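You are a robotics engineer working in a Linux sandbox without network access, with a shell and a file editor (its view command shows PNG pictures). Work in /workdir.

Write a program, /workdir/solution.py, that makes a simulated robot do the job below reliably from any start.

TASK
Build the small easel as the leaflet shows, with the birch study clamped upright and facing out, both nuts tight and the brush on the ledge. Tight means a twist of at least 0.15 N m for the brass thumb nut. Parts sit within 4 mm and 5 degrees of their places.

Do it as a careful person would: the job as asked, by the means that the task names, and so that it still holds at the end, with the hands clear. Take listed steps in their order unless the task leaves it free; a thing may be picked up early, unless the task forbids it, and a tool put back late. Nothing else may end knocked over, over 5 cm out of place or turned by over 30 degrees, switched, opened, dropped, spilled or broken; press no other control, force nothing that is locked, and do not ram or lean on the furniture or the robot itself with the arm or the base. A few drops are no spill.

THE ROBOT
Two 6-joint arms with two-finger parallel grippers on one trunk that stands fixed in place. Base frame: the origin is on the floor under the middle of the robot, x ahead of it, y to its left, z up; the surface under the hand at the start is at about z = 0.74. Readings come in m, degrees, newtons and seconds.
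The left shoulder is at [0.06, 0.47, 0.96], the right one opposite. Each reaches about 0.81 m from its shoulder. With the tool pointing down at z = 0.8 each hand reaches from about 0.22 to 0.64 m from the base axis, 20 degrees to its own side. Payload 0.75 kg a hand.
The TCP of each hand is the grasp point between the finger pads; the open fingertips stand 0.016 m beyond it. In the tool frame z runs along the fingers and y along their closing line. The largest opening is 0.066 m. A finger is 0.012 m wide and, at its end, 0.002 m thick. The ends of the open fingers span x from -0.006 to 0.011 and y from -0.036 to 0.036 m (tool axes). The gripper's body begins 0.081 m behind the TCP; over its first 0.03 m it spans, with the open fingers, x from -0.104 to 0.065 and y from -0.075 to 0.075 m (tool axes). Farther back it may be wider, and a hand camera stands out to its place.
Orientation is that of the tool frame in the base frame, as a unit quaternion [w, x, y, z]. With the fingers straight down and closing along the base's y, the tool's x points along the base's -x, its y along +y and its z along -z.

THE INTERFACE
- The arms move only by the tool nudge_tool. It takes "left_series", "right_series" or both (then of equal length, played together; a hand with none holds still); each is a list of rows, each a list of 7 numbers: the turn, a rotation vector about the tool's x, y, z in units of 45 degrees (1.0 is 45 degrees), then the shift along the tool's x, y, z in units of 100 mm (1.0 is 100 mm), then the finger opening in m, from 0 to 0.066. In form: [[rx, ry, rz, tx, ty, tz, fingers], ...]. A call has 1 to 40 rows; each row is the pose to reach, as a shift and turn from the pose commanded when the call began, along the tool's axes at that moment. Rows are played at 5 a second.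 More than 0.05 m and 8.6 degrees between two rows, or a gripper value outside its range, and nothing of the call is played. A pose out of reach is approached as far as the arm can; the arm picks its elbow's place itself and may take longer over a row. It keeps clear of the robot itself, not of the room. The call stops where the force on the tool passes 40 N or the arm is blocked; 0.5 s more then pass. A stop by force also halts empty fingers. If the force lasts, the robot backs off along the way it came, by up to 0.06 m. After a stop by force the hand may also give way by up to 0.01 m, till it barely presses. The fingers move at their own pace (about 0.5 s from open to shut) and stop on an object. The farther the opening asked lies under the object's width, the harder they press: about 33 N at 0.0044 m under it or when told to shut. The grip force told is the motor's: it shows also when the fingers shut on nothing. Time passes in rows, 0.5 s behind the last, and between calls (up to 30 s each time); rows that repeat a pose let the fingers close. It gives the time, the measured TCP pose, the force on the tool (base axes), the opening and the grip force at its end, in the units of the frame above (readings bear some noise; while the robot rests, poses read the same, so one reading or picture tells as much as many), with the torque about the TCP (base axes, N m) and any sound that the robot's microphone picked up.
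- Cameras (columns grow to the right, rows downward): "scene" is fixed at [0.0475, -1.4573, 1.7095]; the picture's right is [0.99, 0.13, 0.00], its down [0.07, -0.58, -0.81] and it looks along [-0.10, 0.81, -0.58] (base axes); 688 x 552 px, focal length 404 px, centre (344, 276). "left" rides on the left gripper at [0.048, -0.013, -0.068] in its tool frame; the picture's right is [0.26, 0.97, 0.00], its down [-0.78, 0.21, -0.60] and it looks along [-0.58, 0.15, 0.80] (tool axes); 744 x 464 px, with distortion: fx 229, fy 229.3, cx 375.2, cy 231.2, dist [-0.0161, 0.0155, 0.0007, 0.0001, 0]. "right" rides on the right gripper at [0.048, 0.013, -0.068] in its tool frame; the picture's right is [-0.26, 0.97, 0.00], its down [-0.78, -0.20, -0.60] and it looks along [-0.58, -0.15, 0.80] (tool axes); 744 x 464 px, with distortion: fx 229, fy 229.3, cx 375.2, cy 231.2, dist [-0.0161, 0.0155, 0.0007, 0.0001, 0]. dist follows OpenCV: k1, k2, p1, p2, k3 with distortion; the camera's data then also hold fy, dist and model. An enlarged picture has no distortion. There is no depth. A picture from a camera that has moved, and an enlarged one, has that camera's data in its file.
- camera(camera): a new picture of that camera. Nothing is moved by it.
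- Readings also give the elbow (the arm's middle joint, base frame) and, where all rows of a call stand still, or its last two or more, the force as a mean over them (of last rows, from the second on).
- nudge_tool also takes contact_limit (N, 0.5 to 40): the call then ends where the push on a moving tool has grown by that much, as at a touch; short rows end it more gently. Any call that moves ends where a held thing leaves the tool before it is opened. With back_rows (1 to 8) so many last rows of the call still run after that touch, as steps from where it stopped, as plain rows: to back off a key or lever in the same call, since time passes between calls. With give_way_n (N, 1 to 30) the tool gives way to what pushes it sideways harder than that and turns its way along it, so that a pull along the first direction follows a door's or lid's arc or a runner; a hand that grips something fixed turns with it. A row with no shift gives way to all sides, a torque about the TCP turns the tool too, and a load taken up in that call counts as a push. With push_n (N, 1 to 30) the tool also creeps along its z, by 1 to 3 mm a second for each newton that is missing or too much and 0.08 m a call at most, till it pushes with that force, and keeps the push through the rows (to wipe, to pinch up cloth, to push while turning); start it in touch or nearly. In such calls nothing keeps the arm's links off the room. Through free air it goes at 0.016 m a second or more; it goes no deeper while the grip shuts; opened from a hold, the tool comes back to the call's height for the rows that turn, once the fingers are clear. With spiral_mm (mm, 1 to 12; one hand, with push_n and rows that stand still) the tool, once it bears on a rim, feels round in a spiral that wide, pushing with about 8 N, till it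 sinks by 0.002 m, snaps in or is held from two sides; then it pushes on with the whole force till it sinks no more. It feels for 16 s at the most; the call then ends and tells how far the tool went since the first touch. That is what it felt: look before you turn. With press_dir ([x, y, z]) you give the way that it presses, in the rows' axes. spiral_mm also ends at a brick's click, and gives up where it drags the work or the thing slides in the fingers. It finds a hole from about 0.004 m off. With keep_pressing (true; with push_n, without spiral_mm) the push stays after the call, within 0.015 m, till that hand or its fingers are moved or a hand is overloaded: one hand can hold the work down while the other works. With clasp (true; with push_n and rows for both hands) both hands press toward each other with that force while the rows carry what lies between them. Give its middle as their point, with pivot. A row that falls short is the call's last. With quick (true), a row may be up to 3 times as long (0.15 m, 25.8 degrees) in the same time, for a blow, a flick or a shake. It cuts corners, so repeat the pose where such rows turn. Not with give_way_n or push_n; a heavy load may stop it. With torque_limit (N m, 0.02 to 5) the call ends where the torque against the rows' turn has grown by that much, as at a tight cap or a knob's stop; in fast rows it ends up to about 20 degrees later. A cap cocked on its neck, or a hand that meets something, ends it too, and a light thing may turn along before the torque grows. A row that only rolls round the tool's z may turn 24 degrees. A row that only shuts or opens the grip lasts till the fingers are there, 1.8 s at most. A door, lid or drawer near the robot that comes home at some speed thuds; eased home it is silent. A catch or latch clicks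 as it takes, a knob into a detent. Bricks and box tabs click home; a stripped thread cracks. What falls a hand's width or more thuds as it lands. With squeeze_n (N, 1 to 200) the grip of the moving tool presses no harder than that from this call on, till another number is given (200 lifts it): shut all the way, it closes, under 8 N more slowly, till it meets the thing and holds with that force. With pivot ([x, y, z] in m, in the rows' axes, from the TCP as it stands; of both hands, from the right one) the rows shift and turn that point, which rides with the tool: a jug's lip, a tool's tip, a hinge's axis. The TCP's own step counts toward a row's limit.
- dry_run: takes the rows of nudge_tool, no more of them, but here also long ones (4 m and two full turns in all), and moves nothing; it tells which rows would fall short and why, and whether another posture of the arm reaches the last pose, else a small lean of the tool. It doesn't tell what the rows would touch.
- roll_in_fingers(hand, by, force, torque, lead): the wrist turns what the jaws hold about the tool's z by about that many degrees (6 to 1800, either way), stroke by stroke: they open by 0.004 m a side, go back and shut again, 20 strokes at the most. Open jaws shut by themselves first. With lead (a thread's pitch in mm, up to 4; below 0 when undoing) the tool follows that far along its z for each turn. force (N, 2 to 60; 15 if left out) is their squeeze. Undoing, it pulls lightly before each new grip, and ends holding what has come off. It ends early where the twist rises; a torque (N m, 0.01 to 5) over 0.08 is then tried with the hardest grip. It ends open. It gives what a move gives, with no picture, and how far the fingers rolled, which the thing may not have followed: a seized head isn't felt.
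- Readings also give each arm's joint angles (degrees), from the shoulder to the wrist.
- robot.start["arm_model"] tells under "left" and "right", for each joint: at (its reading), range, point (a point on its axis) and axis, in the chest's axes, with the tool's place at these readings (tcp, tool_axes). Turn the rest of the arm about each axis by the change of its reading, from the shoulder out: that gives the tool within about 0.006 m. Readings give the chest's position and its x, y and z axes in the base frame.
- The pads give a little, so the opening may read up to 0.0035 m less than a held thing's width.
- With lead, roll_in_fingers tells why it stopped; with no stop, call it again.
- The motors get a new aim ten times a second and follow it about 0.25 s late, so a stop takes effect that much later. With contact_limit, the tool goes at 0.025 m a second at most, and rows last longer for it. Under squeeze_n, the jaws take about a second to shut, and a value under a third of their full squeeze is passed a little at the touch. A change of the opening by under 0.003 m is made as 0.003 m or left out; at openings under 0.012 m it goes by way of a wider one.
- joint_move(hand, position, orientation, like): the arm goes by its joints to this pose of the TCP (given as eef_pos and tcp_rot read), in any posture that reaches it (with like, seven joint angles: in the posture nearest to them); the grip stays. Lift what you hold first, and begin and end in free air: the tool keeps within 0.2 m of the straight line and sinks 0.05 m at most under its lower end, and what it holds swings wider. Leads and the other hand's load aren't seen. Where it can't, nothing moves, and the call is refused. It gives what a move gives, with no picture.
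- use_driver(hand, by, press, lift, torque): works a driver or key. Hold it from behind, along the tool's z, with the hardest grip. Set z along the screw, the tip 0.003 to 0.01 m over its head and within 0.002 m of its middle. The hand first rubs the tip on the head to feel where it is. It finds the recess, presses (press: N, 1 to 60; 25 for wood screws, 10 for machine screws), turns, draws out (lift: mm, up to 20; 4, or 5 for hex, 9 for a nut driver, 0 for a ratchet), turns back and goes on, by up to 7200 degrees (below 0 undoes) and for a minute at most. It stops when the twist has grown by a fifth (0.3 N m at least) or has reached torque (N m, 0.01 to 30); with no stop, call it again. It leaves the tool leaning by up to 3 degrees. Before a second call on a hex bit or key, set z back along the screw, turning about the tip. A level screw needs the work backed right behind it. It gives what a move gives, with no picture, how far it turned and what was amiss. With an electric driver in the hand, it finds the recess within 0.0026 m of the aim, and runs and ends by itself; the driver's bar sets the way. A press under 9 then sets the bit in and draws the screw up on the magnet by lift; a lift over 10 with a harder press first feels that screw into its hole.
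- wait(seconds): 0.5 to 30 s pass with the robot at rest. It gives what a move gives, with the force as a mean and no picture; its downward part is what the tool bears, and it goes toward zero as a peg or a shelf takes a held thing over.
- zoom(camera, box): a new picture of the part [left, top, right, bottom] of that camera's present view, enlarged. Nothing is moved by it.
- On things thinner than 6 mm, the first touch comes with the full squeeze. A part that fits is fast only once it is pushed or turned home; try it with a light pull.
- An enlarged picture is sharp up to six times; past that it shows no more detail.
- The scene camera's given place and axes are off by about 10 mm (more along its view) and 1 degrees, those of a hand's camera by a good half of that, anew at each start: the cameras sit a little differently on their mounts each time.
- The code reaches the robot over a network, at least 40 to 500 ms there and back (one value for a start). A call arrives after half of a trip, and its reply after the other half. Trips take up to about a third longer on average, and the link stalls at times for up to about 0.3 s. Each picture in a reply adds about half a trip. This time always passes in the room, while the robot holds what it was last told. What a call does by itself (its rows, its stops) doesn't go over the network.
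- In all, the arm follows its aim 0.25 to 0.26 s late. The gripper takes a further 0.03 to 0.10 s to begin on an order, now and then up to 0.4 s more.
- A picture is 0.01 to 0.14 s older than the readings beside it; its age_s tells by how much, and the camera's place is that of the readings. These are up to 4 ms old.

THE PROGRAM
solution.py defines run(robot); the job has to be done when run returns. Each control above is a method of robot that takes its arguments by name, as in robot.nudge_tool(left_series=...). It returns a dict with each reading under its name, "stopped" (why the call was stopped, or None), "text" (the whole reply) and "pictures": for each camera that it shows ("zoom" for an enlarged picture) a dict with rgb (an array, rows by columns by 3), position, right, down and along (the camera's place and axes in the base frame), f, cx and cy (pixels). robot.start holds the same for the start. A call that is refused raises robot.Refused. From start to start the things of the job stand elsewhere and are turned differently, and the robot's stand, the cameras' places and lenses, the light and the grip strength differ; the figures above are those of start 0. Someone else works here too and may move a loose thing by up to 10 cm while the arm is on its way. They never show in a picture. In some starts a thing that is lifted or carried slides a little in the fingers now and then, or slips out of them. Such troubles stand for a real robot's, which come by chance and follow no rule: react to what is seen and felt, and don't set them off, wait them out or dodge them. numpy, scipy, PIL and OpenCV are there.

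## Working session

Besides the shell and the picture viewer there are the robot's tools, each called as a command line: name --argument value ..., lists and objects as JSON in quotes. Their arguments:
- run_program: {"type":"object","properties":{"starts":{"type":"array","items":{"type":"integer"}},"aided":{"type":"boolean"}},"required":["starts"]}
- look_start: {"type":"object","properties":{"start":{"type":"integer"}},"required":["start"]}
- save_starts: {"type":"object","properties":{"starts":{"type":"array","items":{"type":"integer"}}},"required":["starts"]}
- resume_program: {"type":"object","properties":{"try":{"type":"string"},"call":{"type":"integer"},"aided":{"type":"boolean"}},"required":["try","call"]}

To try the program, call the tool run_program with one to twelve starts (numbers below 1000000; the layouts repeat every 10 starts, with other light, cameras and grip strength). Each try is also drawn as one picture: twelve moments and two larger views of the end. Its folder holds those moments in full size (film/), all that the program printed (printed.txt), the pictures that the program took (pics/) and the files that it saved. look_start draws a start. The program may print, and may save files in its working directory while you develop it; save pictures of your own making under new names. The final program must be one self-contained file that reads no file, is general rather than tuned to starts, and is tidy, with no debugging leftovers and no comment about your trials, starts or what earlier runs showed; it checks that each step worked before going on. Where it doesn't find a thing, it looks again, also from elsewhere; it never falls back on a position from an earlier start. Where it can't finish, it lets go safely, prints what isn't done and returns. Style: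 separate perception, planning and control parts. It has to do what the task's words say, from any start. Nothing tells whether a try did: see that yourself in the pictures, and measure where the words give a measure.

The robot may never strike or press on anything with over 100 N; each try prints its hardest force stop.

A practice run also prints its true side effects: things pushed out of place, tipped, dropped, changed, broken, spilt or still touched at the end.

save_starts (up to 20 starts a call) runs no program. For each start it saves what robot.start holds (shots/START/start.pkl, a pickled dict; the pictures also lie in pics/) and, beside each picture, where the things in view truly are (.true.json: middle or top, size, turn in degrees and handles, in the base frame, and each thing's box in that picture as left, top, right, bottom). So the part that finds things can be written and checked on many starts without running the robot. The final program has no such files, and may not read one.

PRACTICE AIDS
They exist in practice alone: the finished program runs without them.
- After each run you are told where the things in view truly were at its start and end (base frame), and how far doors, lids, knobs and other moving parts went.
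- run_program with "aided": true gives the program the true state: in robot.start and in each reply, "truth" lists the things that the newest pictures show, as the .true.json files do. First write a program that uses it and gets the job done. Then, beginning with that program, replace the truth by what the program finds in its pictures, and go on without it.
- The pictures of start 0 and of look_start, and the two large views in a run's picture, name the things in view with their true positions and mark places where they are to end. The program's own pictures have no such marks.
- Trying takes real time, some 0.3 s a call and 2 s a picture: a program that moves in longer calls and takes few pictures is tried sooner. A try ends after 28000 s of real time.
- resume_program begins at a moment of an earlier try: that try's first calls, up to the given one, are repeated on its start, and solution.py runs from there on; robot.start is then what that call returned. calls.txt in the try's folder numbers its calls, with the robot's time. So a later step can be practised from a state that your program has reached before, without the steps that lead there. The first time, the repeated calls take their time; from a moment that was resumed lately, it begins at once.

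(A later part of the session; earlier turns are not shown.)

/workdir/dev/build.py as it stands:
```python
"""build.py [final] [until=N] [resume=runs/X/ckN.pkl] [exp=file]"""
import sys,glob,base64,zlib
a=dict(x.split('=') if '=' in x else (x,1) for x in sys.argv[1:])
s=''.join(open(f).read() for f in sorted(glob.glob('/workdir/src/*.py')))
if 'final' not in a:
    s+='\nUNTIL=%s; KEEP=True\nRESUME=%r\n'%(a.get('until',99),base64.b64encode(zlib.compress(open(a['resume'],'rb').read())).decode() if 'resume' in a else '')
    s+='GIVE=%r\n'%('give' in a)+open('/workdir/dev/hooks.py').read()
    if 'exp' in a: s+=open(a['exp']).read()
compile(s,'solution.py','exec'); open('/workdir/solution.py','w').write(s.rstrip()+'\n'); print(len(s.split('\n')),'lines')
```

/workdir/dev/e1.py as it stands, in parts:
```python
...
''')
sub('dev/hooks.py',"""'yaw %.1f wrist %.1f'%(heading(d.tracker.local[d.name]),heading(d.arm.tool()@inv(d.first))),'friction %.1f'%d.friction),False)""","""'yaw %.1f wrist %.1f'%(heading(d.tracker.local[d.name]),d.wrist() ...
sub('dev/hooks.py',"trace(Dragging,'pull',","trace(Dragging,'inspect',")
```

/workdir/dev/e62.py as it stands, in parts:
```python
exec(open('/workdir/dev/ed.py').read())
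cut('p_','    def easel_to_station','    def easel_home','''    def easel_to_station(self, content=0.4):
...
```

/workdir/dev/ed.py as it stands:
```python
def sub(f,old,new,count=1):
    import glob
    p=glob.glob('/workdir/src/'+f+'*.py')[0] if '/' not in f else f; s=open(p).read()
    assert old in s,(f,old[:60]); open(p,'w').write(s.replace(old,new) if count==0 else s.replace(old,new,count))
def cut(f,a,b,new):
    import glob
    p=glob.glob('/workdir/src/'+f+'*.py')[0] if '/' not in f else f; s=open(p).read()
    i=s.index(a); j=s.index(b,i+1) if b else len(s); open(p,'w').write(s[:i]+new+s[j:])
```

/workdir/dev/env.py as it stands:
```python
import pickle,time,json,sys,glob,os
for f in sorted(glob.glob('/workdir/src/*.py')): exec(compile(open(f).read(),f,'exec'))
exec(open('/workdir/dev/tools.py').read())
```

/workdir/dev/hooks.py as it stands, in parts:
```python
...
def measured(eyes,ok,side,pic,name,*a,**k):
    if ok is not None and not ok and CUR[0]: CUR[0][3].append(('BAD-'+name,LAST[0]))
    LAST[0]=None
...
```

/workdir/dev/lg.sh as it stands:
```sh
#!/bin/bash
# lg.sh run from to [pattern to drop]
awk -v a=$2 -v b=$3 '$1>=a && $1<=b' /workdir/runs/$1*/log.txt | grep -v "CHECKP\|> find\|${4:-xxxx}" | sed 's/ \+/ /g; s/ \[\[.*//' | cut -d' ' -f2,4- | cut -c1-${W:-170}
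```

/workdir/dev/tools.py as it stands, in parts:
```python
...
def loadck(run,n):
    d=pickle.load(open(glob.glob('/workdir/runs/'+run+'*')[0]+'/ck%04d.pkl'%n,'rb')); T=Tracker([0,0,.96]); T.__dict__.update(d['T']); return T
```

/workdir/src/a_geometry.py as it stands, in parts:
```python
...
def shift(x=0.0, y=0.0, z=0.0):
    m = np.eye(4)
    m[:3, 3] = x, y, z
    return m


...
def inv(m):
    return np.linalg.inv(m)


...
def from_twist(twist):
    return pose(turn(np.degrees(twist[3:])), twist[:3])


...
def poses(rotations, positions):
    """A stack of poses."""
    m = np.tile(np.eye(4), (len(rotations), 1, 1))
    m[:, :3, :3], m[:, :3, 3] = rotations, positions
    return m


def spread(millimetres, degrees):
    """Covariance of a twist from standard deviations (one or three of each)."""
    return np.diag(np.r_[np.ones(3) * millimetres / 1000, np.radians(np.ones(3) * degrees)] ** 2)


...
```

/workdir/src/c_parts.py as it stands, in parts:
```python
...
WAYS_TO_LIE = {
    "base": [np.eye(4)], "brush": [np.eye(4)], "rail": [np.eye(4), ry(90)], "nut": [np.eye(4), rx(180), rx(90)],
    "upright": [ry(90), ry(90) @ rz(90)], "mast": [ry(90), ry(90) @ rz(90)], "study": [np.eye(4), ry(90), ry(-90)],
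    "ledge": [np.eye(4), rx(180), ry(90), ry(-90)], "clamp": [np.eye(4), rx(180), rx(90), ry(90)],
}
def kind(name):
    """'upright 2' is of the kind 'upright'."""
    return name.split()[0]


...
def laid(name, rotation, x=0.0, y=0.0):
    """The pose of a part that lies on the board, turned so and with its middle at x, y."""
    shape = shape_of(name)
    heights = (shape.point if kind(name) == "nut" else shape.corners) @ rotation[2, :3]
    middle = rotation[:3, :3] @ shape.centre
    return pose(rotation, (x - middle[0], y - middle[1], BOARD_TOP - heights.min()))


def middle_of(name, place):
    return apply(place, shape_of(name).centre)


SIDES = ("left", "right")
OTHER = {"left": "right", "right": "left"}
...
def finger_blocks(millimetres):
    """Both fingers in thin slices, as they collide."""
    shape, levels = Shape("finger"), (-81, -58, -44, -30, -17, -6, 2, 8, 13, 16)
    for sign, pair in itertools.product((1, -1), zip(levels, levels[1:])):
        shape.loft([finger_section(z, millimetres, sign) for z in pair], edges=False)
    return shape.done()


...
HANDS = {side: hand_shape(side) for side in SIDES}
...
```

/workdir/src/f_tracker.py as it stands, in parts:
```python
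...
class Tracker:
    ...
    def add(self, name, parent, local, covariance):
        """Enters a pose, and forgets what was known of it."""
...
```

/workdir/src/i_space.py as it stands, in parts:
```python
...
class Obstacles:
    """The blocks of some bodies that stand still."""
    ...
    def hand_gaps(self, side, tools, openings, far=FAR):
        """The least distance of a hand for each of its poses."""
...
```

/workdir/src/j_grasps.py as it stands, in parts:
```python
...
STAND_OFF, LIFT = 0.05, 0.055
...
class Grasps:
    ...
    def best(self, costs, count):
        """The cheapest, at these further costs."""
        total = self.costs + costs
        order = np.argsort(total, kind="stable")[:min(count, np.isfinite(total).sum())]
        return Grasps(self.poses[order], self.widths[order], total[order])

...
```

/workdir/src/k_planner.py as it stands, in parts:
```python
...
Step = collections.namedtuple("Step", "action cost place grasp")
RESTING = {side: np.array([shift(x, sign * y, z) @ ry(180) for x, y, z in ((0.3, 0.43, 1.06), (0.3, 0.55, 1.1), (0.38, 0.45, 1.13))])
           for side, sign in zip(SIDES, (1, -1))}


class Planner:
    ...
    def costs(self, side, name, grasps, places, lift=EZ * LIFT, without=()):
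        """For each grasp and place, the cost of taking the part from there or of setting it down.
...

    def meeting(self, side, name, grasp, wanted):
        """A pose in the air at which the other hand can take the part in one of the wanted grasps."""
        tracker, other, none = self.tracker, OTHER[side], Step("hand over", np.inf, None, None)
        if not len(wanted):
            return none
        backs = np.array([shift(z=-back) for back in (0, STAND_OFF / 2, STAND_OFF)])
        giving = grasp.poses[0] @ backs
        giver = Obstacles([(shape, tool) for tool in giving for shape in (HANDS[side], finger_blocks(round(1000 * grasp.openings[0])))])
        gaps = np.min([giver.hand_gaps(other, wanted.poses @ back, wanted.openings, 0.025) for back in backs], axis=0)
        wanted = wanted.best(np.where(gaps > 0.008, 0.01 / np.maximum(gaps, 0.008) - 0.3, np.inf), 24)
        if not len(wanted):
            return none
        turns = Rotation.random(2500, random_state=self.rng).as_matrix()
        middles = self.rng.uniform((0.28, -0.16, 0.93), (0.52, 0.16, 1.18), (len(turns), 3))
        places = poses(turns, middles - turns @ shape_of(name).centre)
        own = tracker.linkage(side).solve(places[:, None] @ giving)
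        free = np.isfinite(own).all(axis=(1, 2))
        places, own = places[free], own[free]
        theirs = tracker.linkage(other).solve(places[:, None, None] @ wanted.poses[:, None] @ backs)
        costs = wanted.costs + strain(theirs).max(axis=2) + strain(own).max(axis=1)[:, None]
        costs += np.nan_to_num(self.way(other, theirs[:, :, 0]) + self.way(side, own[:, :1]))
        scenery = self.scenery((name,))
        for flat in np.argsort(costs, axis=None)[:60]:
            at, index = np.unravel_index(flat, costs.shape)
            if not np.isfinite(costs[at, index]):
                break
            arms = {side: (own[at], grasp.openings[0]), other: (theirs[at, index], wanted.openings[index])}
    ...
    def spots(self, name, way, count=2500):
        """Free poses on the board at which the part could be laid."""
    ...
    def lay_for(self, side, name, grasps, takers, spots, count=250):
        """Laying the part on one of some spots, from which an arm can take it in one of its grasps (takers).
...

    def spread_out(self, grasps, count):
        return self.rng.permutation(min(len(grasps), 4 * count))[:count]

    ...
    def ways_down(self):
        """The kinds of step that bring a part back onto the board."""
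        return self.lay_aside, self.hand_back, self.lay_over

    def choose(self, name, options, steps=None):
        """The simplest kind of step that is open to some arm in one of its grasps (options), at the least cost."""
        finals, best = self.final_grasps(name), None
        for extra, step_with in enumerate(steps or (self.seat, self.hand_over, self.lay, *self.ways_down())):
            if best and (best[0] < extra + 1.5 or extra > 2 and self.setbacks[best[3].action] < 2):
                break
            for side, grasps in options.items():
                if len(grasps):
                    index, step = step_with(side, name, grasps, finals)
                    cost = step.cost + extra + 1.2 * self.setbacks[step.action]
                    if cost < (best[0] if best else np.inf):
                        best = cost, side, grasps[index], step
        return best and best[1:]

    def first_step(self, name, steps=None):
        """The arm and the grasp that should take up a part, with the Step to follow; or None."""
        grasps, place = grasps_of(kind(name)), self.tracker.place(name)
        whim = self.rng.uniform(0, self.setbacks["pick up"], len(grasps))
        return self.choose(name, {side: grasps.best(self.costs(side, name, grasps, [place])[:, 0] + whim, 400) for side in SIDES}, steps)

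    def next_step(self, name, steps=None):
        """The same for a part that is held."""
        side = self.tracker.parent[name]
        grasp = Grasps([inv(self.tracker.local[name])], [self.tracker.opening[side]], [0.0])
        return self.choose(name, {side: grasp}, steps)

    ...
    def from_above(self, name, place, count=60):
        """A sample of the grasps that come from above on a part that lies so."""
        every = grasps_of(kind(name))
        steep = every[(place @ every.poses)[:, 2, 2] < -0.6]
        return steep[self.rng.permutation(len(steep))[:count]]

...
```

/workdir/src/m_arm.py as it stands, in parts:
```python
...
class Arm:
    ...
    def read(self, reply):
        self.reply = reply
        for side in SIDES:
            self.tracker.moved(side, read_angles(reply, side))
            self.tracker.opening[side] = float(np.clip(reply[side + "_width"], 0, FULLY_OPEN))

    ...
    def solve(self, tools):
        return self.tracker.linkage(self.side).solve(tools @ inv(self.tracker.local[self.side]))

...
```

```bash
cd /workdir; python - <<'EOF'
exec(open('dev/ed.py').read())
sub('dev/hooks.py',"if ok is not None and not ok and CUR[0]:","if ok is not None and not ok and CUR[0] and not(name=='study' and eyes.tracker.parent[name]==side):")
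EOF
cat dev/t60.py; grep -h "PLAN\|TROUBLE" runs/036_start96/log.txt | awk '$1>=325' | sed 's/ \+/ /g' | cut -c1-150 | head -30; python dev/t60.py 036_start96 clamp 331 340 349 358 377 395 413 431 441 | grep -v " inf "
```

```text
exec(open('/workdir/dev/env.py').read())
np.set_printoptions(precision=2,suppress=True,linewidth=200)
run,name=sys.argv[1],sys.argv[2]
for n in sys.argv[3:]:
    T=loadck(run,int(n)); P=Planner(T); held=T.parent[name] in SIDES
    F=P.final_grasps(name); print(n,'held' if held else 'lying',middle_of(name,T.place(name)),'finals',{s:(len(g),g.costs[:1]) for s,g in F.items()})
    if held: side=T.parent[name]; opts={side:Grasps([inv(T.local[name])],[T.opening[side]],[0.0])}
    else:
        G=grasps_of(kind(name)); opts={s:G.best(P.costs(s,name,G,[T.place(name)])[:,0],400) for s in SIDES}
    for f in (P.seat,P.hand_over,P.lay,P.lay_aside,P.hand_back):
        for s,g in opts.items():
            if len(g):
                t=time.time(); i,st=f(s,name,g,F); print('   ',f.__name__,s,len(g),'%.2f'%st.cost,None if st.place is None else middle_of(name,st.place),'%.1fs'%(time.time()-t))
 331 546 PLAN clamp [right,pinch[0. 0. 9.] z[ 0. 0. -1.] y[0. 1. 0.],lay 3.1] [28. 40. 84. 0. 55. 15.]
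 340 564 PLAN clamp [right,pinch[0.2 0.1 9.7] z[ 0. 0. -1.] y[0. 1. 0.],lay 3.0] [ 19. 46. 74. 0. 61. -85.]
 349 577 PLAN clamp [right,pinch[0. 0. 9.] z[ 0.6 0. -0.8] y[0. 1. 0.],lay 0.7] [ 60. 64. 45. -11. 34. 17.]
 358 591 PLAN clamp [right,pinch[0.6 0.1 9.5] z[ 0.6 0. -0.8] y[-0. 1. -0.],lay 3.0] [ 5. 52. 71. 38. 74. -123.]
 367 603 PLAN clamp [right,pinch[0. 0. 9.] z[-0.7 0. -0.7] y[ 0. -1. -0.],lay 0.5] [ 52. 60. 57. 48. 31. -67.]
 377 624 PLAN clamp [right,pinch[-0.2 -0.2 9.4] z[-0.7 -0. -0.7] y[ 0. -1. 0.],lay 3.0] [ 32. 53. 73. -55. 59. 113.]
 386 636 PLAN clamp [right,pinch[0. 0. 9.] z[-0.8 0. -0.6] y[ 0. -1. -0.],lay 0.9] [ 68. 66. 50. -61. 37. 84.]
 395 648 PLAN clamp [right,pinch[-0.8 -0.1 8.3] z[-0.8 0. -0.6] y[-0. -1. -0.],lay 3.0] [ 40. 40. 107. -91. 45. 139.]
 404 661 PLAN clamp [right,pinch[0. 0. 9.] z[-0.3 0. -1. ] y[ 0. -1. -0.],lay 3.0] [ 29. 33. 101. -15. 35. 47.]
 413 676 PLAN clamp [right,pinch[-0.4 -0.1 8.5] z[-0.3 -0. -1. ] y[-0. -1. 0.],lay 3.0] [ 27. 37. 92. 19. 51. -95.]
 422 692 PLAN clamp [right,pinch[0. 0. 9.] z[-0.7 0. -0.7] y[ 0. -1. -0.],lay 1.4] [ 54. 67. 43. 34. 32. -47.]
 431 706 PLAN clamp [right,pinch[ 0.1 -0.1 9.2] z[-0.7 -0. -0.7] y[ 0. -1. -0.],lay 0.7] [ 61. 62. 54. -29. 22. 37.]
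 441 728 PLAN clamp [left,pinch[0. 0. 9.] z[ 0. 0. -1.] y[ 0. -1. 0.],hand over 3.9] [-35. 12. 79. -21. 73. 27.]
 451 750 PLAN clamp [left,pinch[-0. 0.1 8.6] z[ 0. -0. -1.] y[-0. -1. 0.],hand over 3.6] [ -68. 34. 58. 33. 42. -109.]
 467 774 TROUBLE the clamp is not fitted
 469 776 PLAN clamp [right,pinch[-0.1 -1.6 7.9] z[ 0. -1. -0.1] y[-1. -0. 0.],hand over 1.1] [37. 12. 68. 34. 66. 87.]
 484 799 PLAN clamp [left,pinch[-0.8 0. 9.1] z[-0.1 0. -1. ] y[-0. -1. 0.],lay 3.0] [-39. 35. 96. 2. 42. -12.]
331 lying [ 0.45 -0.39  0.76] finals {'left': (0, array([], dtype=float64)), 'right': (8, array([1.68]))}
    lay_aside right 20 0.93 [ 0.46 -0.06  0.76] 0.7s
340 held [ 0.44 -0.39  0.81] finals {'left': (0, array([], dtype=float64)), 'right': (8, array([1.67]))}
    lay_aside right 1 3.01 [ 0.44 -0.26  0.76] 0.5s
349 lying [ 0.55 -0.3   0.76] finals {'left': (0, array([], dtype=float64)), 'right': (8, array([1.69]))}
    lay_aside right 26 0.83 [ 0.46 -0.06  0.76] 0.7s
358 held [ 0.55 -0.3   0.82] finals {'left': (0, array([], dtype=float64)), 'right': (8, array([1.69]))}
    lay_aside right 1 0.60 [0.46 0.03 0.76] 0.4s
377 held [ 0.53 -0.3   0.82] finals {'left': (0, array([], dtype=float64)), 'right': (8, array([1.69]))}
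    lay_aside right 1 0.54 [0.46 0.03 0.76] 0.4s
395 held [ 0.6  -0.31  0.82] finals {'left': (0, array([], dtype=float64)), 'right': (8, array([1.7]))}
    lay_aside right 1 0.66 [0.46 0.03 0.76] 0.4s
413 held [ 0.52 -0.27  0.82] finals {'left': (0, array([], dtype=float64)), 'right': (8, array([1.7]))}
    lay_aside right 1 3.01 [ 0.58 -0.28  0.76] 0.4s
431 held [ 0.45 -0.21  0.82] finals {'left': (0, array([], dtype=float64)), 'right': (8, array([1.69]))}
    lay_aside right 1 0.55 [0.46 0.03 0.76] 0.5s
441 lying [0.43 0.13 0.76] finals {'left': (0, array([], dtype=float64)), 'right': (8, array([1.69]))}
    hand_over left 32 3.85 [0.39 0.13 0.98] 0.0s
    lay_aside left 32 0.56 [0.42 0.13 0.76] 0.8s
    lay_aside right 7 0.73 [0.47 0.   0.76] 0.6s
```

```bash
cd /workdir; cat dev/t28.py; cat dev/env.py; cat src/j_grasps.py
```

```text
exec(open('dev/env.py').read()); exec(open('dev/mock.py').read()); np.set_printoptions(precision=3)
for n in map(int,sys.argv[1]):
    T=world(n); P=Planner(T); print('layout',n,BASES[n],[k for k in LOOSE_PARTS if not T.knows(k)])
    for name in ('upright 1','upright 2','ledge','mast','study','clamp','rail','brush'):
        if not T.knows(name): continue
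        if name in sys.argv[2].split(','):
            pretend(T,P,name)
            if name=='study':
                r=P.grasp_along(name,P.seats(name)[:1]); print('   slide',T.local[name][1,3].round(3),r and (r[0],r[1].costs,apply(r[1].poses[0],PINCH)*1e3,describe(T,r[0],T.place(name)@r[1].poses[0])))
        if name=='brush': break
        T.add(name,'base',inv(T.place('base'))@P.seats(name)[0],spread(.1,.1))
        if name=='rail' and 'drag' in sys.argv[2]:
            t=time.time(); home=T.place('base'); L=P.lane(home,lambda p:2*P.nut_costs(p))
            print('  lane',len(L),L[-1,:2,3]-home[:2,3],P.nut_costs(L[-1:]),'%.1fs'%(time.time()-t))
            print('   nut q',[T.linkage('right').solve(L[-1]@SOCKETS@s@shift(z=h)@ry(180)).round() for s in FITTINGS_OF['nut'].seats[:1] for h in (.02,)])
            r=P.grasp_along('base',L[::-3][::-1]); print('   grasp',len(L[::-3]),r and (r[0],r[2],r[1].costs,apply(r[1].poses[0],PINCH)*1e3,describe(T,r[0],home@r[1].poses[0]),describe(T,r[0],L[-1]@r[1].poses[0])),'%.1fs'%(time.time()-t))
import pickle,time,json,sys,glob,os
for f in sorted(glob.glob('/workdir/src/*.py')): exec(compile(open(f).read(),f,'exec'))
exec(open('/workdir/dev/tools.py').read())
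# ============================================================================
# PLANNING 2: where each part goes, and the ways to hold it
# ============================================================================

# seats: poses in the sockets' axes. gates: the heights over its seat at which the part meets a hole or a post.
# tips: where along its y it does so. leeway: how far off they may be. drop: the height at which it is let go.
# top: the height at which it is brought in. alike: moves from the seat that will do as well. mass: in kilograms.
Fitting = collections.namedtuple("Fitting", "seats gates tips leeway drop top alike mass")
HALF_TURNS, BOTH_POSTS = [np.eye(4), rz(180)], (POST_GAP, -POST_GAP)
ALONG_GROOVE = [shift(y=y) for y in (0, -0.04, -0.05, -0.06, -0.07)]
FITTINGS_OF = {
    "upright": Fitting([shift(0, y, -SOCKET_DEPTH) for y in BOTH_POSTS], [SOCKET_DEPTH], [0], 0.002, 0, 0.055, HALF_TURNS, 0.04),
    "ledge": Fitting([np.eye(4)], [0.201, 0.175], BOTH_POSTS, 0.0028, 0, 0.226, [np.eye(4)], 0.11),
    "mast": Fitting([shift(z=-SOCKET_DEPTH)], [SOCKET_DEPTH + 0.0135], [0], 0.0028, 0, 0.0685, HALF_TURNS, 0.05),
    "study": Fitting([shift(-0.0148, 0, 0.0135)], [0.007], (0.06, -0.02), 0.0016, 0, 0.032, ALONG_GROOVE, 0.16),
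    "clamp": Fitting([shift(z=0.1385)], [0.0815], [0], 0.0028, 0, 0.1065, HALF_TURNS, 0.035),
    "rail": Fitting([shift(z=0.175)], [0.045, 0.026], BOTH_POSTS, 0.0018, 0, 0.07, HALF_TURNS, 0.045),
    "nut": Fitting([shift(0, y, 0.189) for y in BOTH_POSTS], [0.005], [0], 0.0014, 0.007, 0.03, [rz(a) for a in range(0, 360, 15)], 0.05),
    "brush": Fitting([shift(-0.0305, 0, 0.0189)], [0.008], BOTH_POSTS, 0.002, 0.016, 0.049, [ry(a) for a in range(0, 360, 10)], 0.01),
}
STAND_OFF, LIFT = 0.05, 0.055
NUT_PINCH = PINCH * [0.5, 1, 1]


def opening_for(width):
    return np.minimum(width + np.where(width < 0.011, 0.008, 0.013), FULLY_OPEN)


class Grasps:
    """Poses of the tool in a part's axes, the part's width between the fingers, and a cost for each."""

    def __init__(self, poses, widths, costs):
        self.poses, self.widths, self.costs = np.array(poses), np.array(widths), np.array(costs)
        self.openings = opening_for(self.widths)

    def __len__(self):
        return len(self.poses)

    def __getitem__(self, index):
        index = np.atleast_1d(index)
        return Grasps(self.poses[index], self.widths[index], self.costs[index])

    def best(self, costs, count):
        """The cheapest, at these further costs."""
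        total = self.costs + costs
        order = np.argsort(total, kind="stable")[:min(count, np.isfinite(total).sum())]
        return Grasps(self.poses[order], self.widths[order], total[order])

    def varied(self, count):
        """The indices of the first few that differ clearly from one another."""
        points, free, chosen = apply_each(self.poses, PINCH), np.ones(len(self), bool), []
        while free.any() and len(chosen) < count:
            chosen.append(free.argmax())
            alike = np.einsum("nij,ij->nj", self.poses[:, :3, 1:3], self.poses[chosen[-1], :3, 1:3]).min(axis=1) > 0.8
            free &= ~alike | (np.linalg.norm(points - points[chosen[-1]], axis=1) > 0.015)
        return chosen

    def twists(self, part, places):
        """For each grasp and place, the torque in N m with which the part's weight tries to swing it between the fingers."""
        levers = np.cross(self.poses[:, :3, 1], SHAPES[part].centre - apply_each(self.poses, PINCH))
        return np.abs(levers @ places[:, 2, :3].T) * 9.8 * FITTINGS_OF[part].mass


def pinches(closing, width, points, step=15, cost=0.0, skews=(0,), pinch=PINCH):
    """Grasps from all round a closing line, either way up. Width and points are in millimetres."""
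    across = unit(np.cross(closing, EX if abs(closing[2]) > 0.9 else EZ))
    first = pose(np.c_[across, closing, np.cross(across, closing)], (0, 0, 0))
    return [(shift(*np.array(point) / 1000) @ first @ ry(angle) @ rx(slant) @ flip @ shift(*-pinch), width / 1000, cost + (slant / 9) ** 2)
            for point in points for angle in np.arange(0, 360, step) for slant in skews for flip in HALF_TURNS]


def grasp_table(part):
    if part in ("upright", "mast"):
        points = [(0, 0, z) for z in range(45, 200 if part == "upright" else 240, 20)]
        return pinches(EX, 16, points) + pinches(EY, 18, points)
    if part == "ledge":
        return (pinches(EX, 58, [(-13.85, y, 7.5) for y in (0, 35, -35, 70, -70, 90, -90, 96, -96)], 7.5)
                + pinches(EZ, 20.5, [(-30, 0, 10.25)], cost=1) + pinches(EZ, 13.5, [(6, 35, 6.75), (6, -35, 6.75)], cost=1))
    if part == "study":
        return pinches(EX, 12, [(0, y, z) for y in (0, -15, -30, -45) for z in (70, 95, 112)], 10, skews=(0, 5, -5, 10, -10))
    if part == "clamp":
        return pinches(EY, 50, [(0, 0, 9)], 7.5) + pinches(EX, 56, [(0, 0, 9)], 7.5, cost=0.3)
    if part == "rail":
        return (pinches(EX, 30, [(0, y, 7.5) for y in (0, 25, -25, 50, -50, 78, -78)], 10)
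                + pinches(EZ, 14, [(0, 35, 7), (0, -35, 7)], cost=1))
    if part == "nut":
        return [grasp for a in range(0, 180, 10) for deeper, cost in ((0.0027, 0), (0.0003, 0.25))
                for grasp in pinches(rz(a)[:3, 0], 1000 * NUT_WIDTH, [(0, 0, 10.7)], 7.5, cost, pinch=NUT_PINCH - deeper * EZ)]
    return [grasp for a in range(0, 180, 30) for grasp in pinches(ry(a)[:3, 0], 10.6, [(0, 0, 0)], pinch=PINCH - 0.0015 * EZ)]


def drag_table(part):
    """The study is dragged by an upright edge, the base by a foot."""
    if part == "study":
        return [grasp for z in (35, 50, 65, 90) for grasp in pinches(EX, 12, [(0, -83.5, z), (0, 83.5, z)], 10, abs(z - 55) / 100)]
    return [(tool, width, 8 * abs(x) / 1000 + tool[2, 2] ** 2)
            for x in range(-84, 50, 12) for tool, width, _ in pinches(EY, 24, [(x, -107, 13), (x, 107, 13)], 10)]


@functools.lru_cache(maxsize=None)
def grasps_of(part, dragged=False):
    """The grasps in which the open hand clears the part. For lifting, those near its middle are the cheapest."""
    grasps, itself = Grasps(*zip(*(drag_table if dragged else grasp_table)(part))), Obstacles([(SHAPES[part], np.eye(4))])
    gaps = [itself.hand_gaps(side, grasps.poses @ shift(z=-back), grasps.openings, 0.003) for side, back in zip(SIDES, (0, 0.025))]
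    twists = 0 if dragged else np.linalg.norm(grasps.twists(part, np.array([np.eye(4), rx(90), ry(90)])), axis=1)
    return grasps.best(np.where(np.min(gaps, axis=0) > 0.001, twists / 0.1, np.inf), len(grasps))


def hold_of(name, tool):
    """The tool's pose in a part's axes once the part hangs in the fingers, which turn the study flat between them."""
    about, askew = shift(*apply(tool, PINCH)), np.degrees(np.cross(tool[:3, 1], EX * np.sign(tool[0, 1])))
    return about @ turn(askew) @ inv(about) @ tool if name == "study" else tool


def awkwardness(name, grasps):
    """A cost for seating a part in each of some grasps. A nut must be held from above, so that the tool's roll turns it.
    A level hand on the clamp, and a hand that holds the rail from below, come close to the study's corner."""
    tilts = np.degrees(np.arccos(np.clip(-grasps.poses[:, 2, 2], -1, 1)))
    if kind(name) == "nut":
        return np.where((tilts < 12) & (np.linalg.norm(grasps.poses[:, :2, 3], axis=1) < 0.005), (tilts / 5) ** 2, np.inf)
    return 2.5 * ramp(tilts, *{"clamp": (72, 88), "rail": (95, 115)}.get(name, (180, 181)))


def lines_of(places, grasps, lift):
    """For each place and grasp the tool's poses: from the top of the lift down to the grasp, and back from it."""
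    tools = places[None, :, None] @ grasps.poses[:, None, None]
    count = 1 + int(np.ceil(np.linalg.norm(lift) / 0.025))
    back = np.clip(np.linalg.norm(lift) or STAND_OFF, STAND_OFF / 2, STAND_OFF)
    raised = np.array([shift(*lift * share) for share in np.linspace(1, 0, count)]) @ tools
    backed = tools @ np.array([shift(z=-back * share) for share in (0.5, 1)])
    return np.concatenate([raised, backed], axis=2)
```

```bash
cd /workdir; cat dev/mock.py; cat > dev/t62.py <<'EOF'
exec(open('/workdir/dev/env.py').read())
np.set_printoptions(precision=2,suppress=True,linewidth=200)
run,name,n=sys.argv[1],sys.argv[2],int(sys.argv[3])
for seed in range(int(sys.argv[4])):
    T=loadck(run,n); P=Planner(T); P.rng=np.random.default_rng(seed); out=[]; t=time.time()
    for k in range(20):
        held=T.parent[name] in SIDES
        plan=P.next_step(name) if held else P.first_step(name)
        if not plan: out.append('NONE'); P.setbacks['no way']+=1; continue
        P.setbacks.clear()
        side,grasp,step=plan
        if not held:
            T.add(name,side,inv(grasp.poses[0])@from_twist(P.rng.normal(0,1,6)*[.0005,.0002,.0005,.005,.01,.005]),spread(1,1)); T.opening[side]=grasp.widths[0]; out.append('pick '+side[0]); continue
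        out.append('%s %.1f'%(step.action,step.cost)+(str(middle_of(name,step.place)[:2]) if step.action=='lay' else ''))
        if step.action=='seat': break
        if step.action=='lay': T.add(name,'room',step.place,spread(1,1))
        else: T.add(name,OTHER[side],inv(step.grasp.poses[0]),spread(1,1)); T.opening[OTHER[side]]=step.grasp.widths[0]
    print(seed,len(out),'%.0fs'%(time.time()-t),', '.join(out))
EOF
python dev/t62.py 036_start96 clamp 331 8
```

```text
BASES={0:(.507,-.12),1:(.457,-.07),2:(.507,-.07),3:(.507,-.02),4:(.507,-.02),5:(.457,-.12),6:(.557,-.02),7:(.457,-.07),8:(.507,-.02),9:(.457,-.07)}
def things(n):
    T={}
    for f in glob.glob(f'/workdir/shots/{n}/pics/*.true.json'):
        for t in json.load(open(f))['things']: T[(t['name'],tuple(np.round(t['centre'][:2],2)))]=t
    return list(T.values())
def world(n):
    T=Tracker([0,0,.96]); b=BASES[n]; cov=spread(.1,.1)
    T.add('base','room',shift(*b,.751),cov); T.add('board','room',shift(*b,.751)@BOARD_FROM_BASE,cov); T.add('study','room',T.place('board')@HOLDER,cov)
    T.add('brush','room',T.place('board')@RESTS@shift(z=.014),cov); c={'upright':0,'nut':0}
    for t in sorted(things(n),key=lambda t:t['centre'][1]):
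        k={'easel upright':'upright','easel mast':'mast','easel ledge':'ledge','easel clamp block':'clamp','easel head rail':'rail','brass thumb nut':'nut'}.get(t['name'])
        if not k: continue
        name=k
        if k in c: c[k]+=1; name=f'{k} {c[k]}'
        P=laid(name,rz(t['yaw']+90)@WAYS_TO_LIE[k][0],*t['centre'][:2])
        if k=='nut' and t['tilt']>20: P=pose(ry(t['tilt']),t['centre'])@shift(z=-.008)
        T.add(name,'room',P,cov)
    for s in SIDES: T.moved(s,T.linkage(s).solve(RESTING[s][0]))
    return T
def describe(T,side,tool): 
    z=tool[:3,2]; return 'az %.0f pitch %.0f q %s'%(np.degrees(np.arctan2(z[1],z[0])),np.degrees(np.arcsin(-z[2])),np.round(T.linkage(side).solve(tool)).astype(int))
def pretend(T,P,name,steps=None,verbose=True,once=False):
    t=time.time(); r=P.first_step(name,steps)
    for k in range(3):
        if not r: print('   ',name,'NO PLAN'); break
        side,g,step=r
        if T.parent[name]=='room':
            tool=T.place(name)@g.poses[0]; print(f'  {name}: {side} picks at',apply(g.poses[0],PINCH)*1e3,describe(T,side,tool))
            T.moved(side,T.linkage(side).solve(shift(z=.05)@tool)); T.add(name,side,inv(g.poses[0]),spread(.1,.1)); T.opening[side]=g.widths[0]
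        print(f'      {step.action} cost {step.cost:.1f}',describe(T,side,step.place@g.poses[0]),middle_of(name,step.place).round(3),'%.1fs'%(time.time()-t)); t=time.time()
        goal=T.linkage(side).solve((P.approach(name) if step.action=='seat' else shift(z=.05*(step.action=='lay')))@step.place@g.poses[0])
        if P.route(side,goal) is None: print('      NO ROUTE')
        T.moved(side,T.linkage(side).solve(RESTING[side][0])); T.opening[side]=.066
        if step.action=='hand over':
            o=OTHER[side]; T.moved(o,T.linkage(o).solve(step.place@step.grasp.poses[0])); T.add(name,o,inv(step.grasp.poses[0]),spread(.1,.1)); T.opening[o]=step.grasp.widths[0]
            print('         to',apply(step.grasp.poses[0],PINCH)*1e3); r=P.next_step(name,steps)
        elif step.action=='lay':
            T.add(name,'room',step.place,spread(.1,.1))
            if once: return
            r=P.first_step(name)
        else: T.add(name,'base',inv(T.place('base'))@step.place,spread(.1,.1)); return
    T.add(name,'base',inv(T.place('base'))@P.seats(name)[0],spread(.1,.1))
0 7 4s pick r, lay 1.0[ 0.42 -0.16], pick l, lay 0.7[0.41 0.15], pick l, hand over 3.6, seat 2.1
1 7 4s pick r, lay 0.6[ 0.46 -0.06], pick r, lay 0.5[0.43 0.12], pick l, hand over 3.6, seat 2.1
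2 9 6s pick r, lay 3.0[ 0.6  -0.28], pick r, lay 0.5[ 0.46 -0.06], pick r, lay 0.4[0.41 0.13], pick l, hand over 3.7, seat 2.1
3 20 18s pick r, lay 3.0[ 0.54 -0.3 ], pick r, lay 1.4[ 0.42 -0.16], pick r, lay 1.7[ 0.42 -0.17], pick r, lay 1.2[ 0.42 -0.17], pick r, lay 0.3[ 0.46 -0.04], pick r, lay 0.1[ 0.46 -0.02], pick r, lay 3.0[ 0.62 -0.27], pick r, lay 0.1[ 0.46 -0.01], pick r, lay 0.3[0.42 0.12], pick l, hand over 3.8
4 7 4s pick r, lay 1.2[ 0.42 -0.15], pick l, lay 0.5[0.42 0.11], pick l, hand over 3.6, seat 2.1
5 9 6s pick r, lay 1.0[ 0.41 -0.17], pick r, lay 0.1[ 0.46 -0.01], pick l, lay 0.6[0.42 0.13], pick l, hand over 3.5, seat 2.1
6 5 2s pick r, lay 0.4[0.46 0.02], pick l, hand over 3.8, seat 2.1
7 11 8s pick r, lay 0.3[ 0.46 -0.  ], pick l, lay 0.1[ 0.46 -0.01], pick r, lay 0.1[0.46 0.02], pick l, lay 0.3[0.41 0.12], pick l, hand over 3.6, seat 2.1
```

```bash
cd /workdir; cat > /tmp/e2.py <<'EOF'
exec(open('/workdir/dev/ed.py').read())
cut('k_','    def meeting(self','        turns = Rotation.random','''    def beside(self, side, grasp, wanted):
        """The best of the other hand's wanted grasps that leave room for a grasp of this one."""
        if not len(wanted):
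            return wanted
        hand = HANDS[side], finger_blocks(round(1000 * grasp.openings[0]))
        giver = Obstacles([(shape, tool) for tool in grasp.poses[0] @ BACKS for shape in hand])
        gaps = np.min([giver.hand_gaps(OTHER[side], wanted.poses @ back, wanted.openings, 0.025) for back in BACKS], axis=0)
        return wanted.best(np.where(gaps > 0.008, 0.01 / np.maximum(gaps, 0.008) - 0.3, np.inf), 24)

    def meeting(self, side, name, grasp, wanted):
        """A pose in the air at which the other hand can take the part in one of the wanted grasps."""
        tracker, other, none = self.tracker, OTHER[side], Step("hand over", np.inf, None, None)
        wanted = self.beside(side, grasp, wanted)
        if not len(wanted):
            return none
''')
sub('k_','solve(places[:, None] @ giving)','solve(places[:, None] @ grasp.poses[0] @ BACKS)')
sub('k_','wanted.poses[:, None] @ backs)','wanted.poses[:, None] @ BACKS)')
sub('k_','''           for side, sign in zip(SIDES, (1, -1))}
''','''           for side, sign in zip(SIDES, (1, -1))}
BACKS = np.array([shift(z=-back) for back in (0, STAND_OFF / 2, STAND_OFF)])
''')
sub('k_','''    def spread_out(self''','''    def lay_to_pass(self, side, name, grasps, finals):
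        """Laying the part where an arm can take it so as to hand it over for seating."""
        usual, takers = WAYS_TO_LIE[kind(name)][0], {}
        sample = self.from_above(name, laid(name, usual))
        for arm in SIDES:
            wanted = finals[OTHER[arm]][self.spread_out(finals[OTHER[arm]], 24)]
            takers[arm] = sample.best([self.beside(arm, sample[k], wanted).costs.min(initial=np.inf) for k in range(len(sample))], 24)
        return self.lay_for(side, name, grasps, takers, self.spots(name, usual))

    def spread_out(self''')
sub('k_','(self.seat, self.hand_over, self.lay, *self.ways_down())','(self.seat, self.hand_over, self.lay, self.lay_to_pass, *self.ways_down())')
EOF
python /tmp/e2.py; python dev/t62.py 036_start96 clamp 331 8
```

```text
0 5 1s pick r, lay 3.3[0.42 0.11], pick l, hand over 4.8, seat 3.2
1 5 1s pick r, lay 4.1[0.42 0.13], pick l, hand over 3.6, seat 2.1
2 5 2s pick r, lay 1.0[0.42 0.12], pick l, hand over 3.6, seat 2.1
3 7 3s pick r, lay 3.0[ 0.52 -0.34], pick r, lay 3.5[0.42 0.13], pick l, hand over 3.5, seat 2.1
4 5 1s pick r, lay 4.3[0.42 0.14], pick l, hand over 3.6, seat 2.1
5 5 1s pick r, lay 3.7[0.43 0.13], pick l, hand over 3.6, seat 2.1
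6 5 1s pick r, lay 3.9[0.41 0.12], pick l, hand over 4.6, seat 3.2
7 5 1s pick r, lay 3.6[0.42 0.12], pick l, hand over 3.6, seat 2.1
```

```bash
cd /workdir; python dev/lint.py; python dev/build.py until=11 resume=runs/036_start96/ck0331.pkl; time python dev/t28.py 0123456789 "upright 1,upright 2,mast,ledge,study,clamp,rail" | grep "layout\|picks\|cost\|NO" | sed 's/ at \[.*//; s/ az .*//; s/  */ /g' | tr '\n' ' ' | sed 's/layout/\nlayout/g; s/ cost//g; s/ picks//g'
```

```text
lines 2908 longest 146
3032 lines

layout 0 (0.507, -0.12) []  upright 1: left  seat 1.2  upright 2: left  hand over 1.2  seat 0.0  ledge: right  hand over 3.9  seat 2.0  mast: left  hand over 1.2  seat 0.0  study: right  seat 1.9  clamp: right  seat 0.6  rail: left  hand over 1.4  seat 0.0 
layout 1 (0.457, -0.07) ['nut 2']  upright 1: left  seat 0.2  upright 2: left  hand over 1.2  seat 0.0  ledge: right  hand over 2.8  seat 1.0  mast: left  seat 0.4  study: right  seat 1.9  clamp: right  seat 0.4  rail: left  hand over 1.3  seat 0.0 
layout 2 (0.507, -0.07) []  upright 1: left  seat 0.2  upright 2: left  hand over 1.2  seat 0.0  ledge: right  hand over 2.8  seat 1.1  mast: left  seat 1.2  study: right  seat 1.9  clamp: right  seat 0.2  rail: left  hand over 1.4  seat 0.0 
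layout 3 (0.507, -0.02) []  upright 1: left  seat 0.2  upright 2: left  hand over 1.2  seat 0.0  ledge: right  hand over 2.7  seat 1.0  mast: left  seat 0.2  study: right  seat 1.9  clamp: right  lay 0.8  clamp: right  seat 0.7  rail: left  hand over 1.3  seat 0.0 
layout 4 (0.507, -0.02) []  upright 1: left  seat 0.2  upright 2: left  hand over 1.2  seat 0.0  ledge: right  hand over 2.7  seat 1.0  mast: left  seat 0.2  study: right  seat 1.9  clamp: right  lay 1.1  clamp: right  seat 1.1  rail: left  hand over 1.3  seat 0.0 
layout 5 (0.457, -0.12) []  upright 1: left  seat 0.3  upright 2: left  hand over 1.2  seat 0.0  ledge: right  hand over 2.7  seat 1.1  mast: left  hand over 1.2  seat 0.0  study: right  seat 1.9  clamp: right  seat 0.2  rail: left  hand over 1.3  seat 0.0 
layout 6 (0.557, -0.02) []  upright 1: left  seat 0.2  upright 2: left  hand over 1.2  seat 0.0  ledge: right  hand over 3.1  seat 1.5  mast: left  seat 0.4  study: right  seat 3.6  clamp: right  hand over 5.5  seat 3.8  rail: left  hand over 1.4  seat 0.0 
layout 7 (0.457, -0.07) []  upright 1: left  seat 0.2  upright 2: left  hand over 1.2  seat 0.0  ledge: right  hand over 2.6  seat 1.0  mast: left  seat 0.4  study: right  seat 1.9  clamp: right  seat 0.5  rail: left  hand over 1.4  seat 0.0 
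layout 8 (0.507, -0.02) []  upright 1: left  seat 0.2  upright 2: left  hand over 1.2  seat 0.0  ledge: right  hand over 2.7  seat 1.0  mast: left  seat 0.2  study: right  seat 1.9  clamp: right  lay 0.8  clamp: right  seat 0.8  rail: left  hand over 1.4  seat 0.0 
layout 9 (0.457, -0.07) ['nut 2']  upright 1: left  seat 0.2  upright 2: left  hand over 1.2  seat 0.0  ledge: right  hand over 2.6  seat 1.0  mast: left  seat 0.4  study: right  seat 1.9  clamp: right  seat 0.2  rail: left  hand over 1.3  seat 0.0 
real	0m55.249s
user	0m53.277s
sys	0m2.157s
```

resume_program --try "036_start96" --call 331

```text
start 96: the program ran to its end; ended at 676 s after 71 calls; force stops 0; side effects: none; picture: runs/038_start96/film.png
truly, at the start (base frame, m): easel upright middle [0.525, 0.151, 0.759], turned -92.0 degrees; easel upright middle [0.535, 0.209, 0.759], turned -88.0 degrees; easel mast middle [0.515, 0.257, 0.759], turned -89.0 degrees; easel ledge middle [0.523, -0.238, 0.761], turned 158.0 degrees; birch study middle [0.675, -0.275, 0.813], turned -90.0 degrees; easel clamp block middle [0.443, -0.383, 0.759], turned -15.0 degrees; easel head rail middle [0.569, 0.347, 0.758], turned 177.0 degrees; sable brush middle [0.395, -0.02, 0.765], turned -105.0 degrees; brass thumb nut middle [0.697, 0.331, 0.759], turned -173.0 degrees; brass thumb nut middle [0.416, 0.34, 0.759], turned 169.0 degrees; folded painting t-shirt middle [0.52, 0.515, 0.771], turned -89.0 degrees; folded painting t-shirt middle [0.53, 0.519, 0.75], turned -91.0 degrees; easel base middle [0.557, -0.02, 0.774], turned -90.0 degrees; easel work board middle [0.54, -0.02, 0.759], turned -90.0 degrees
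truly, at the end (base frame, m): easel upright middle [0.549, -0.09, 0.878], turned -90.0 degrees; easel upright middle [0.55, 0.05, 0.878], turned -90.0 degrees; easel mast middle [0.552, -0.02, 0.887], turned -90.0 degrees; easel ledge middle [0.519, -0.019, 0.807], turned -90.0 degrees; birch study middle [0.533, -0.02, 0.872], turned -90.0 degrees; easel clamp block middle [0.562, -0.019, 0.934], turned 90.0 degrees; easel head rail middle [0.569, 0.346, 0.758], turned 177.0 degrees; sable brush middle [0.394, -0.02, 0.765], turned -95.0 degrees; brass thumb nut middle [0.697, 0.33, 0.759], turned -173.0 degrees; brass thumb nut middle [0.416, 0.34, 0.759], turned 169.0 degrees; easel base middle [0.556, -0.021, 0.774], turned -90.0 degrees; easel work board middle [0.539, -0.021, 0.759], turned -90.0 degrees; blue ringed brush middle [0.72, -0.462, 0.761], turned -90.0 degrees; easel leaflet middle [0.908, 0.059, 0.873], turned -90.0 degrees; red ringed brush middle [0.72, -0.493, 0.761], turned -90.0 degrees; yellow ringed brush middle [0.72, -0.524, 0.761], turned -90.0 degrees
calls 402 clock 674.9 real 231 cpu 8
```

```bash
cd /workdir; grep -h "PLAN\|TROUBLE" runs/038_start96/log.txt | sed 's/ \+/ /g' | cut -c1-150 | head -30; for s in 82 84 85 86 88 89; do echo == $s; grep -h "TROUBLE" runs/036_start$s/log.txt | sed 's/ \+/ /g'; done
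```

```text
 331 0 PLAN clamp [right,pinch[0. 0. 9.] z[-0.6 0. -0.8] y[0. 1. 0.],lay 3.6] [ 54. 59. 56. 28. 33. 136.]
 342 566 PLAN clamp [right,pinch[-0.2 0.2 8.5] z[-0.6 0. -0.8] y[0. 1. 0.],lay 3.5] [ 63. 62. 50. -26. 34. -140.]
 352 589 PLAN clamp [left,pinch[0. 0. 9.] z[-0.3 0. -1. ] y[ 0. -1. -0.],hand over 3.7] [-43. -0. 103. -6. 50. 8.]
 362 613 PLAN clamp [left,pinch[-0.5 0.1 9. ] z[-0.3 0. -1. ] y[ 0. -1. -0.],hand over 3.7] [-55. 38. 55. -2. 54. -48.]
 378 638 PLAN clamp [right,pinch[-0. -1.4 9.7] z[-0. -1. -0.1] y[-1. 0. -0.],seat 2.2] [25. 56. 56. 92. 65. 80.]
== 82
 36 54 TROUBLE the nut 1 is not where it was
 66 112 TROUBLE there is no way to handle the nut 2
 83 150 TROUBLE the left arm cannot reach that far
== 84
 203 284 TROUBLE the mast does not show from the hand
 299 422 TROUBLE the mast does not go down
== 85
 332 497 TROUBLE the clamp did not come up
 352 535 TROUBLE the clamp is not where it was
 680 1183 TROUBLE the fingers have slid off the nut 1
== 86
 614 1102 TROUBLE the fingers did not close on the nut 1
== 88
 129 219 TROUBLE the left arm has no free way
 801 1403 TROUBLE the nut 2 does not go down
== 89
 47 91 TROUBLE the right arm was stopped
 118 206 TROUBLE the upright 2 did not come up
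```

```bash
cd /workdir; cat src/ob_screwing.py
```

```text
# ============================================================================
# CONTROL 5: turning a nut down on its stud
# ============================================================================

PITCH, STROKE = 0.001, 250
RESISTING, TIGHT = 0.07, 0.21


class Screwing:
    """Turns a nut that sits on its stud, stroke by stroke from straight above, till the wrist feels that it is tight."""

    def __init__(self, handling, name):
        self.handling, self.tracker, self.name = handling, handling.tracker, name
        self.post = handling.planner.posts(name, self.tracker.local[name])[0]
        self.arm = min(handling.arms.values(), key=lambda arm: (arm.fingers > 0, strain(arm.solve(self.rolls())).min()))
        self.side, self.idle, self.small_steps = self.arm.side, [0.06], 0

    def axis(self):
        """A pose at the foot of the nut, with its z along the stud."""
        return pose(self.tracker.place(self.post), self.tracker.place(self.name)[:3, 3])

    def turned(self, tool, angles, lead=0.0):
        axis = self.axis()
        return np.array([axis @ rz(-angle) @ shift(z=-lead * angle / 360) @ inv(axis) @ tool for angle in angles])

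    def rolls(self):
        """The tool's poses all round the nut."""
        return self.turned(self.axis() @ shift(z=0.007) @ ry(180) @ shift(*-NUT_PINCH), np.arange(0, 360, 3))

    def first_tool(self):
        """The one in which a stroke begins."""
        tools = self.rolls()
        return tools[np.nan_to_num(np.abs(self.arm.solve(tools)[:, 5] + STROKE / 2), nan=np.inf).argmin()]

    def roll(self):
        return self.tracker.angles(self.side)[5]

    def height(self):
        return self.tracker.belief("rail", self.name)[0][2, 3] - shape_of("rail").size[2]

    def twist(self):
        """The torque of the wrist on the nut."""
        return -read_pose(self.arm.reply, self.side)[:3, 2] @ self.arm.reply[self.side + "_wrist_torque"]

    def sweep(self, tools, **options):
        path = self.arm.solve(tools)
        if not np.isfinite(path).all():
            raise Trouble(f"the {self.side} arm cannot turn the {self.name}")
        return self.arm.follow(path, FAST, free=False, **options)

    def stroke(self):
        """Turns the gripped nut as far as the wrist goes, in small steps where it resists. Tells whether it is tight."""
        first, width = self.arm.tool(), self.tracker.opening[self.side]
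        ahead = np.arange(3, STROKE / 2 - self.roll(), 3)
        way = 3 * np.logical_and.accumulate(np.isfinite(self.arm.solve(self.turned(first, ahead).reshape(-1, 4, 4))[:, 0])).sum()
        turned = twist = 0
        while turned < way - 3 and self.tracker.opening[self.side] > width - 0.0018:
            step, limit = (3, {}) if self.small_steps else ((way - turned) / np.ceil((way - turned) / 90), {"torque_limit": 0.12})
            roll, angles = self.roll(), turned + np.linspace(0, step, 2 + int(step / 5))
            free = self.sweep(self.turned(first, angles, PITCH), force=-2 * self.axis()[:3, 2], **limit)
            turned += step if free else max(0, self.roll() - roll)
            before, twist = twist, self.twist() - np.median(self.idle)
            if twist > TIGHT + 0.06 or before + twist > 2 * TIGHT:
                return True
            self.small_steps = 4 if not free or twist > RESISTING else max(0, self.small_steps - 1)
            self.idle += [self.twist()] * (not self.small_steps)
        self.tracker.local[self.name] = self.tracker.local[self.name] @ shift(z=-PITCH * turned / 360)
        return False

    def inspect(self):
        eyes = self.handling.eyes
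        if self.name not in eyes.look(self.side, ["rail", self.post, self.name], eyes.whole(self.name, 0.02), [self.post, self.name]):
            raise Trouble(f"the {self.name} is not seen on its stud")

    def regrip(self):
        """Opens the fingers, turns them back, and shuts them on the nut again."""
        arm = self.arm
        if self.tracker.opening[self.side] < NUT_WIDTH - 0.005:
            raise Trouble(f"the fingers have slid off the {self.name}")
        arm.relax()
        arm.grip(NUT_WIDTH + 0.012)
        self.sweep(self.turned(self.first_tool(), np.linspace(self.roll() + STROKE / 2, 0, 50)))
        self.inspect()
        if arm.settle(self.first_tool(), 0.0012) > 0.003 or abs(arm.grip(0) - NUT_WIDTH) > 0.002:
            raise Trouble(f"the fingers did not close on the {self.name}")

    def run(self):
        self.handling.make_way(self.side, self.rolls()[::10])
        if self.arm.fingers > 0:
            self.handling.close_on(self.side, self.name, Grasps([inv(self.tracker.place(self.name)) @ self.first_tool()], [NUT_WIDTH], [0]))
        for _ in range(18):
            if self.stroke():
                self.handling.let_go(self.side)
                self.tracker.loosen(self.name, spread((0.3, 0.3, 1.5), 0.3))
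                self.inspect()
                if self.height() < 0.0036:
                    return
                break
            self.regrip()
        raise Trouble(f"the {self.name} does not go down its thread")
```

```bash
cd /workdir; W=120 dev/lg.sh 036_start85 664 760 "move\|see \| ! " | head -70
```

```text
664 * twist 0.115 idle 0.079 roll -91 small 3
665 * twist 0.072 idle 0.079 roll -87 small 2
666 * twist 0.138 idle 0.079 roll -85 small 1
667 > resume
669 * twist 0.087 idle 0.080 roll -17 small 0
670 * twist 0.246 idle 0.080 roll -14 small 4
671 * twist 0.218 idle 0.080 roll -11 small 4
672 * twist 0.182 idle 0.080 roll -8 small 4
673 * twist 0.173 idle 0.080 roll -5 small 4
674 * twist 0.141 idle 0.080 roll -2 small 4
675 * twist 0.092 idle 0.080 roll 1 small 3
676 * twist 0.082 idle 0.080 roll 4 small 2
677 * twist 0.119 idle 0.080 roll 7 small 1
678 > resume
680 * twist -0.039 idle 0.080 roll 54 small 0
680 TROUBLE the fingers have slid off the nut 1
680 > let_go right
682 grip right 8.0 -> 7.9 0.1
685 > park left
686 > reach_for right nut 1 pinch[-0.9 1.2 7. ] z[-0. -0. -1.] y[ 0.8 0.7 -0. ]
686 > park left
689 grip right 37.2 -> 37.1 0.1
695 grip right 0.0 -> 24.1 21.2
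696 > resume
698 * twist 0.003 idle 0.060 roll -110 small 0
699 * twist 0.189 idle 0.060 roll -107 small 4
700 * twist 0.277 idle 0.060 roll -104 small 4
701 * twist 0.217 idle 0.060 roll -101 small 4
702 * twist 0.216 idle 0.060 roll -98 small 4
703 * twist 0.132 idle 0.060 roll -95 small 4
704 * twist 0.146 idle 0.060 roll -92 small 4
705 * twist 0.153 idle 0.060 roll -89 small 4
706 * twist 0.168 idle 0.060 roll -86 small 4
707 * twist 0.178 idle 0.060 roll -83 small 4
708 * twist 0.249 idle 0.060 roll -80 small 4
710 grip right 36.2 -> 36.4 0.1
711 * twist -0.075 idle 0.060 roll -124 small 4
712 * nut height 1.35 [-0.6 -2.7 7.4]
714 grip right 0.0 -> 24.1 20.9
715 * twist 0.117 idle 0.060 roll -121 small 4
716 * twist 0.080 idle 0.060 roll -118 small 3
717 * twist 0.036 idle 0.060 roll -115 small 2
718 * twist 0.138 idle 0.060 roll -112 small 1
719 * twist 0.230 idle 0.060 roll -109 small 4
720 * twist 0.238 idle 0.060 roll -106 small 4
721 * twist 0.221 idle 0.060 roll -103 small 4
722 * twist 0.223 idle 0.060 roll -100 small 4
723 * twist 0.213 idle 0.060 roll -97 small 4
724 * twist 0.174 idle 0.060 roll -94 small 4
725 * twist 0.144 idle 0.060 roll -91 small 4
726 * twist 0.157 idle 0.060 roll -88 small 4
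727 * twist 0.164 idle 0.060 roll -85 small 4
728 * twist 0.217 idle 0.060 roll -82 small 4
730 grip right 36.2 -> 36.4 0.1
731 * twist -0.067 idle 0.060 roll -124 small 4
732 * nut height 1.52 [-0.7 -2.1 5.5]
734 grip right 0.0 -> 24.1 21.2
735 * twist 0.124 idle 0.060 roll -124 small 4
736 * twist 0.139 idle 0.060 roll -121 small 3
737 * twist 0.060 idle 0.060 roll -118 small 4
738 * twist 0.083 idle 0.060 roll -115 small 3
739 * twist 0.125 idle 0.060 roll -112 small 2
740 * twist 0.117 idle 0.060 roll -109 small 1
741 > resume
743 * twist -0.083 idle 0.088 roll -81 small 0
745 grip right 36.2 -> 36.4 0.0
746 * twist -0.052 idle 0.088 roll -124 small 4
747 * nut height 1.50 [-0.9 -1.9 5.6]
749 grip right 0.0 -> 24.1 20.8
750 * twist 0.164 idle 0.088 roll -124 small 4
```

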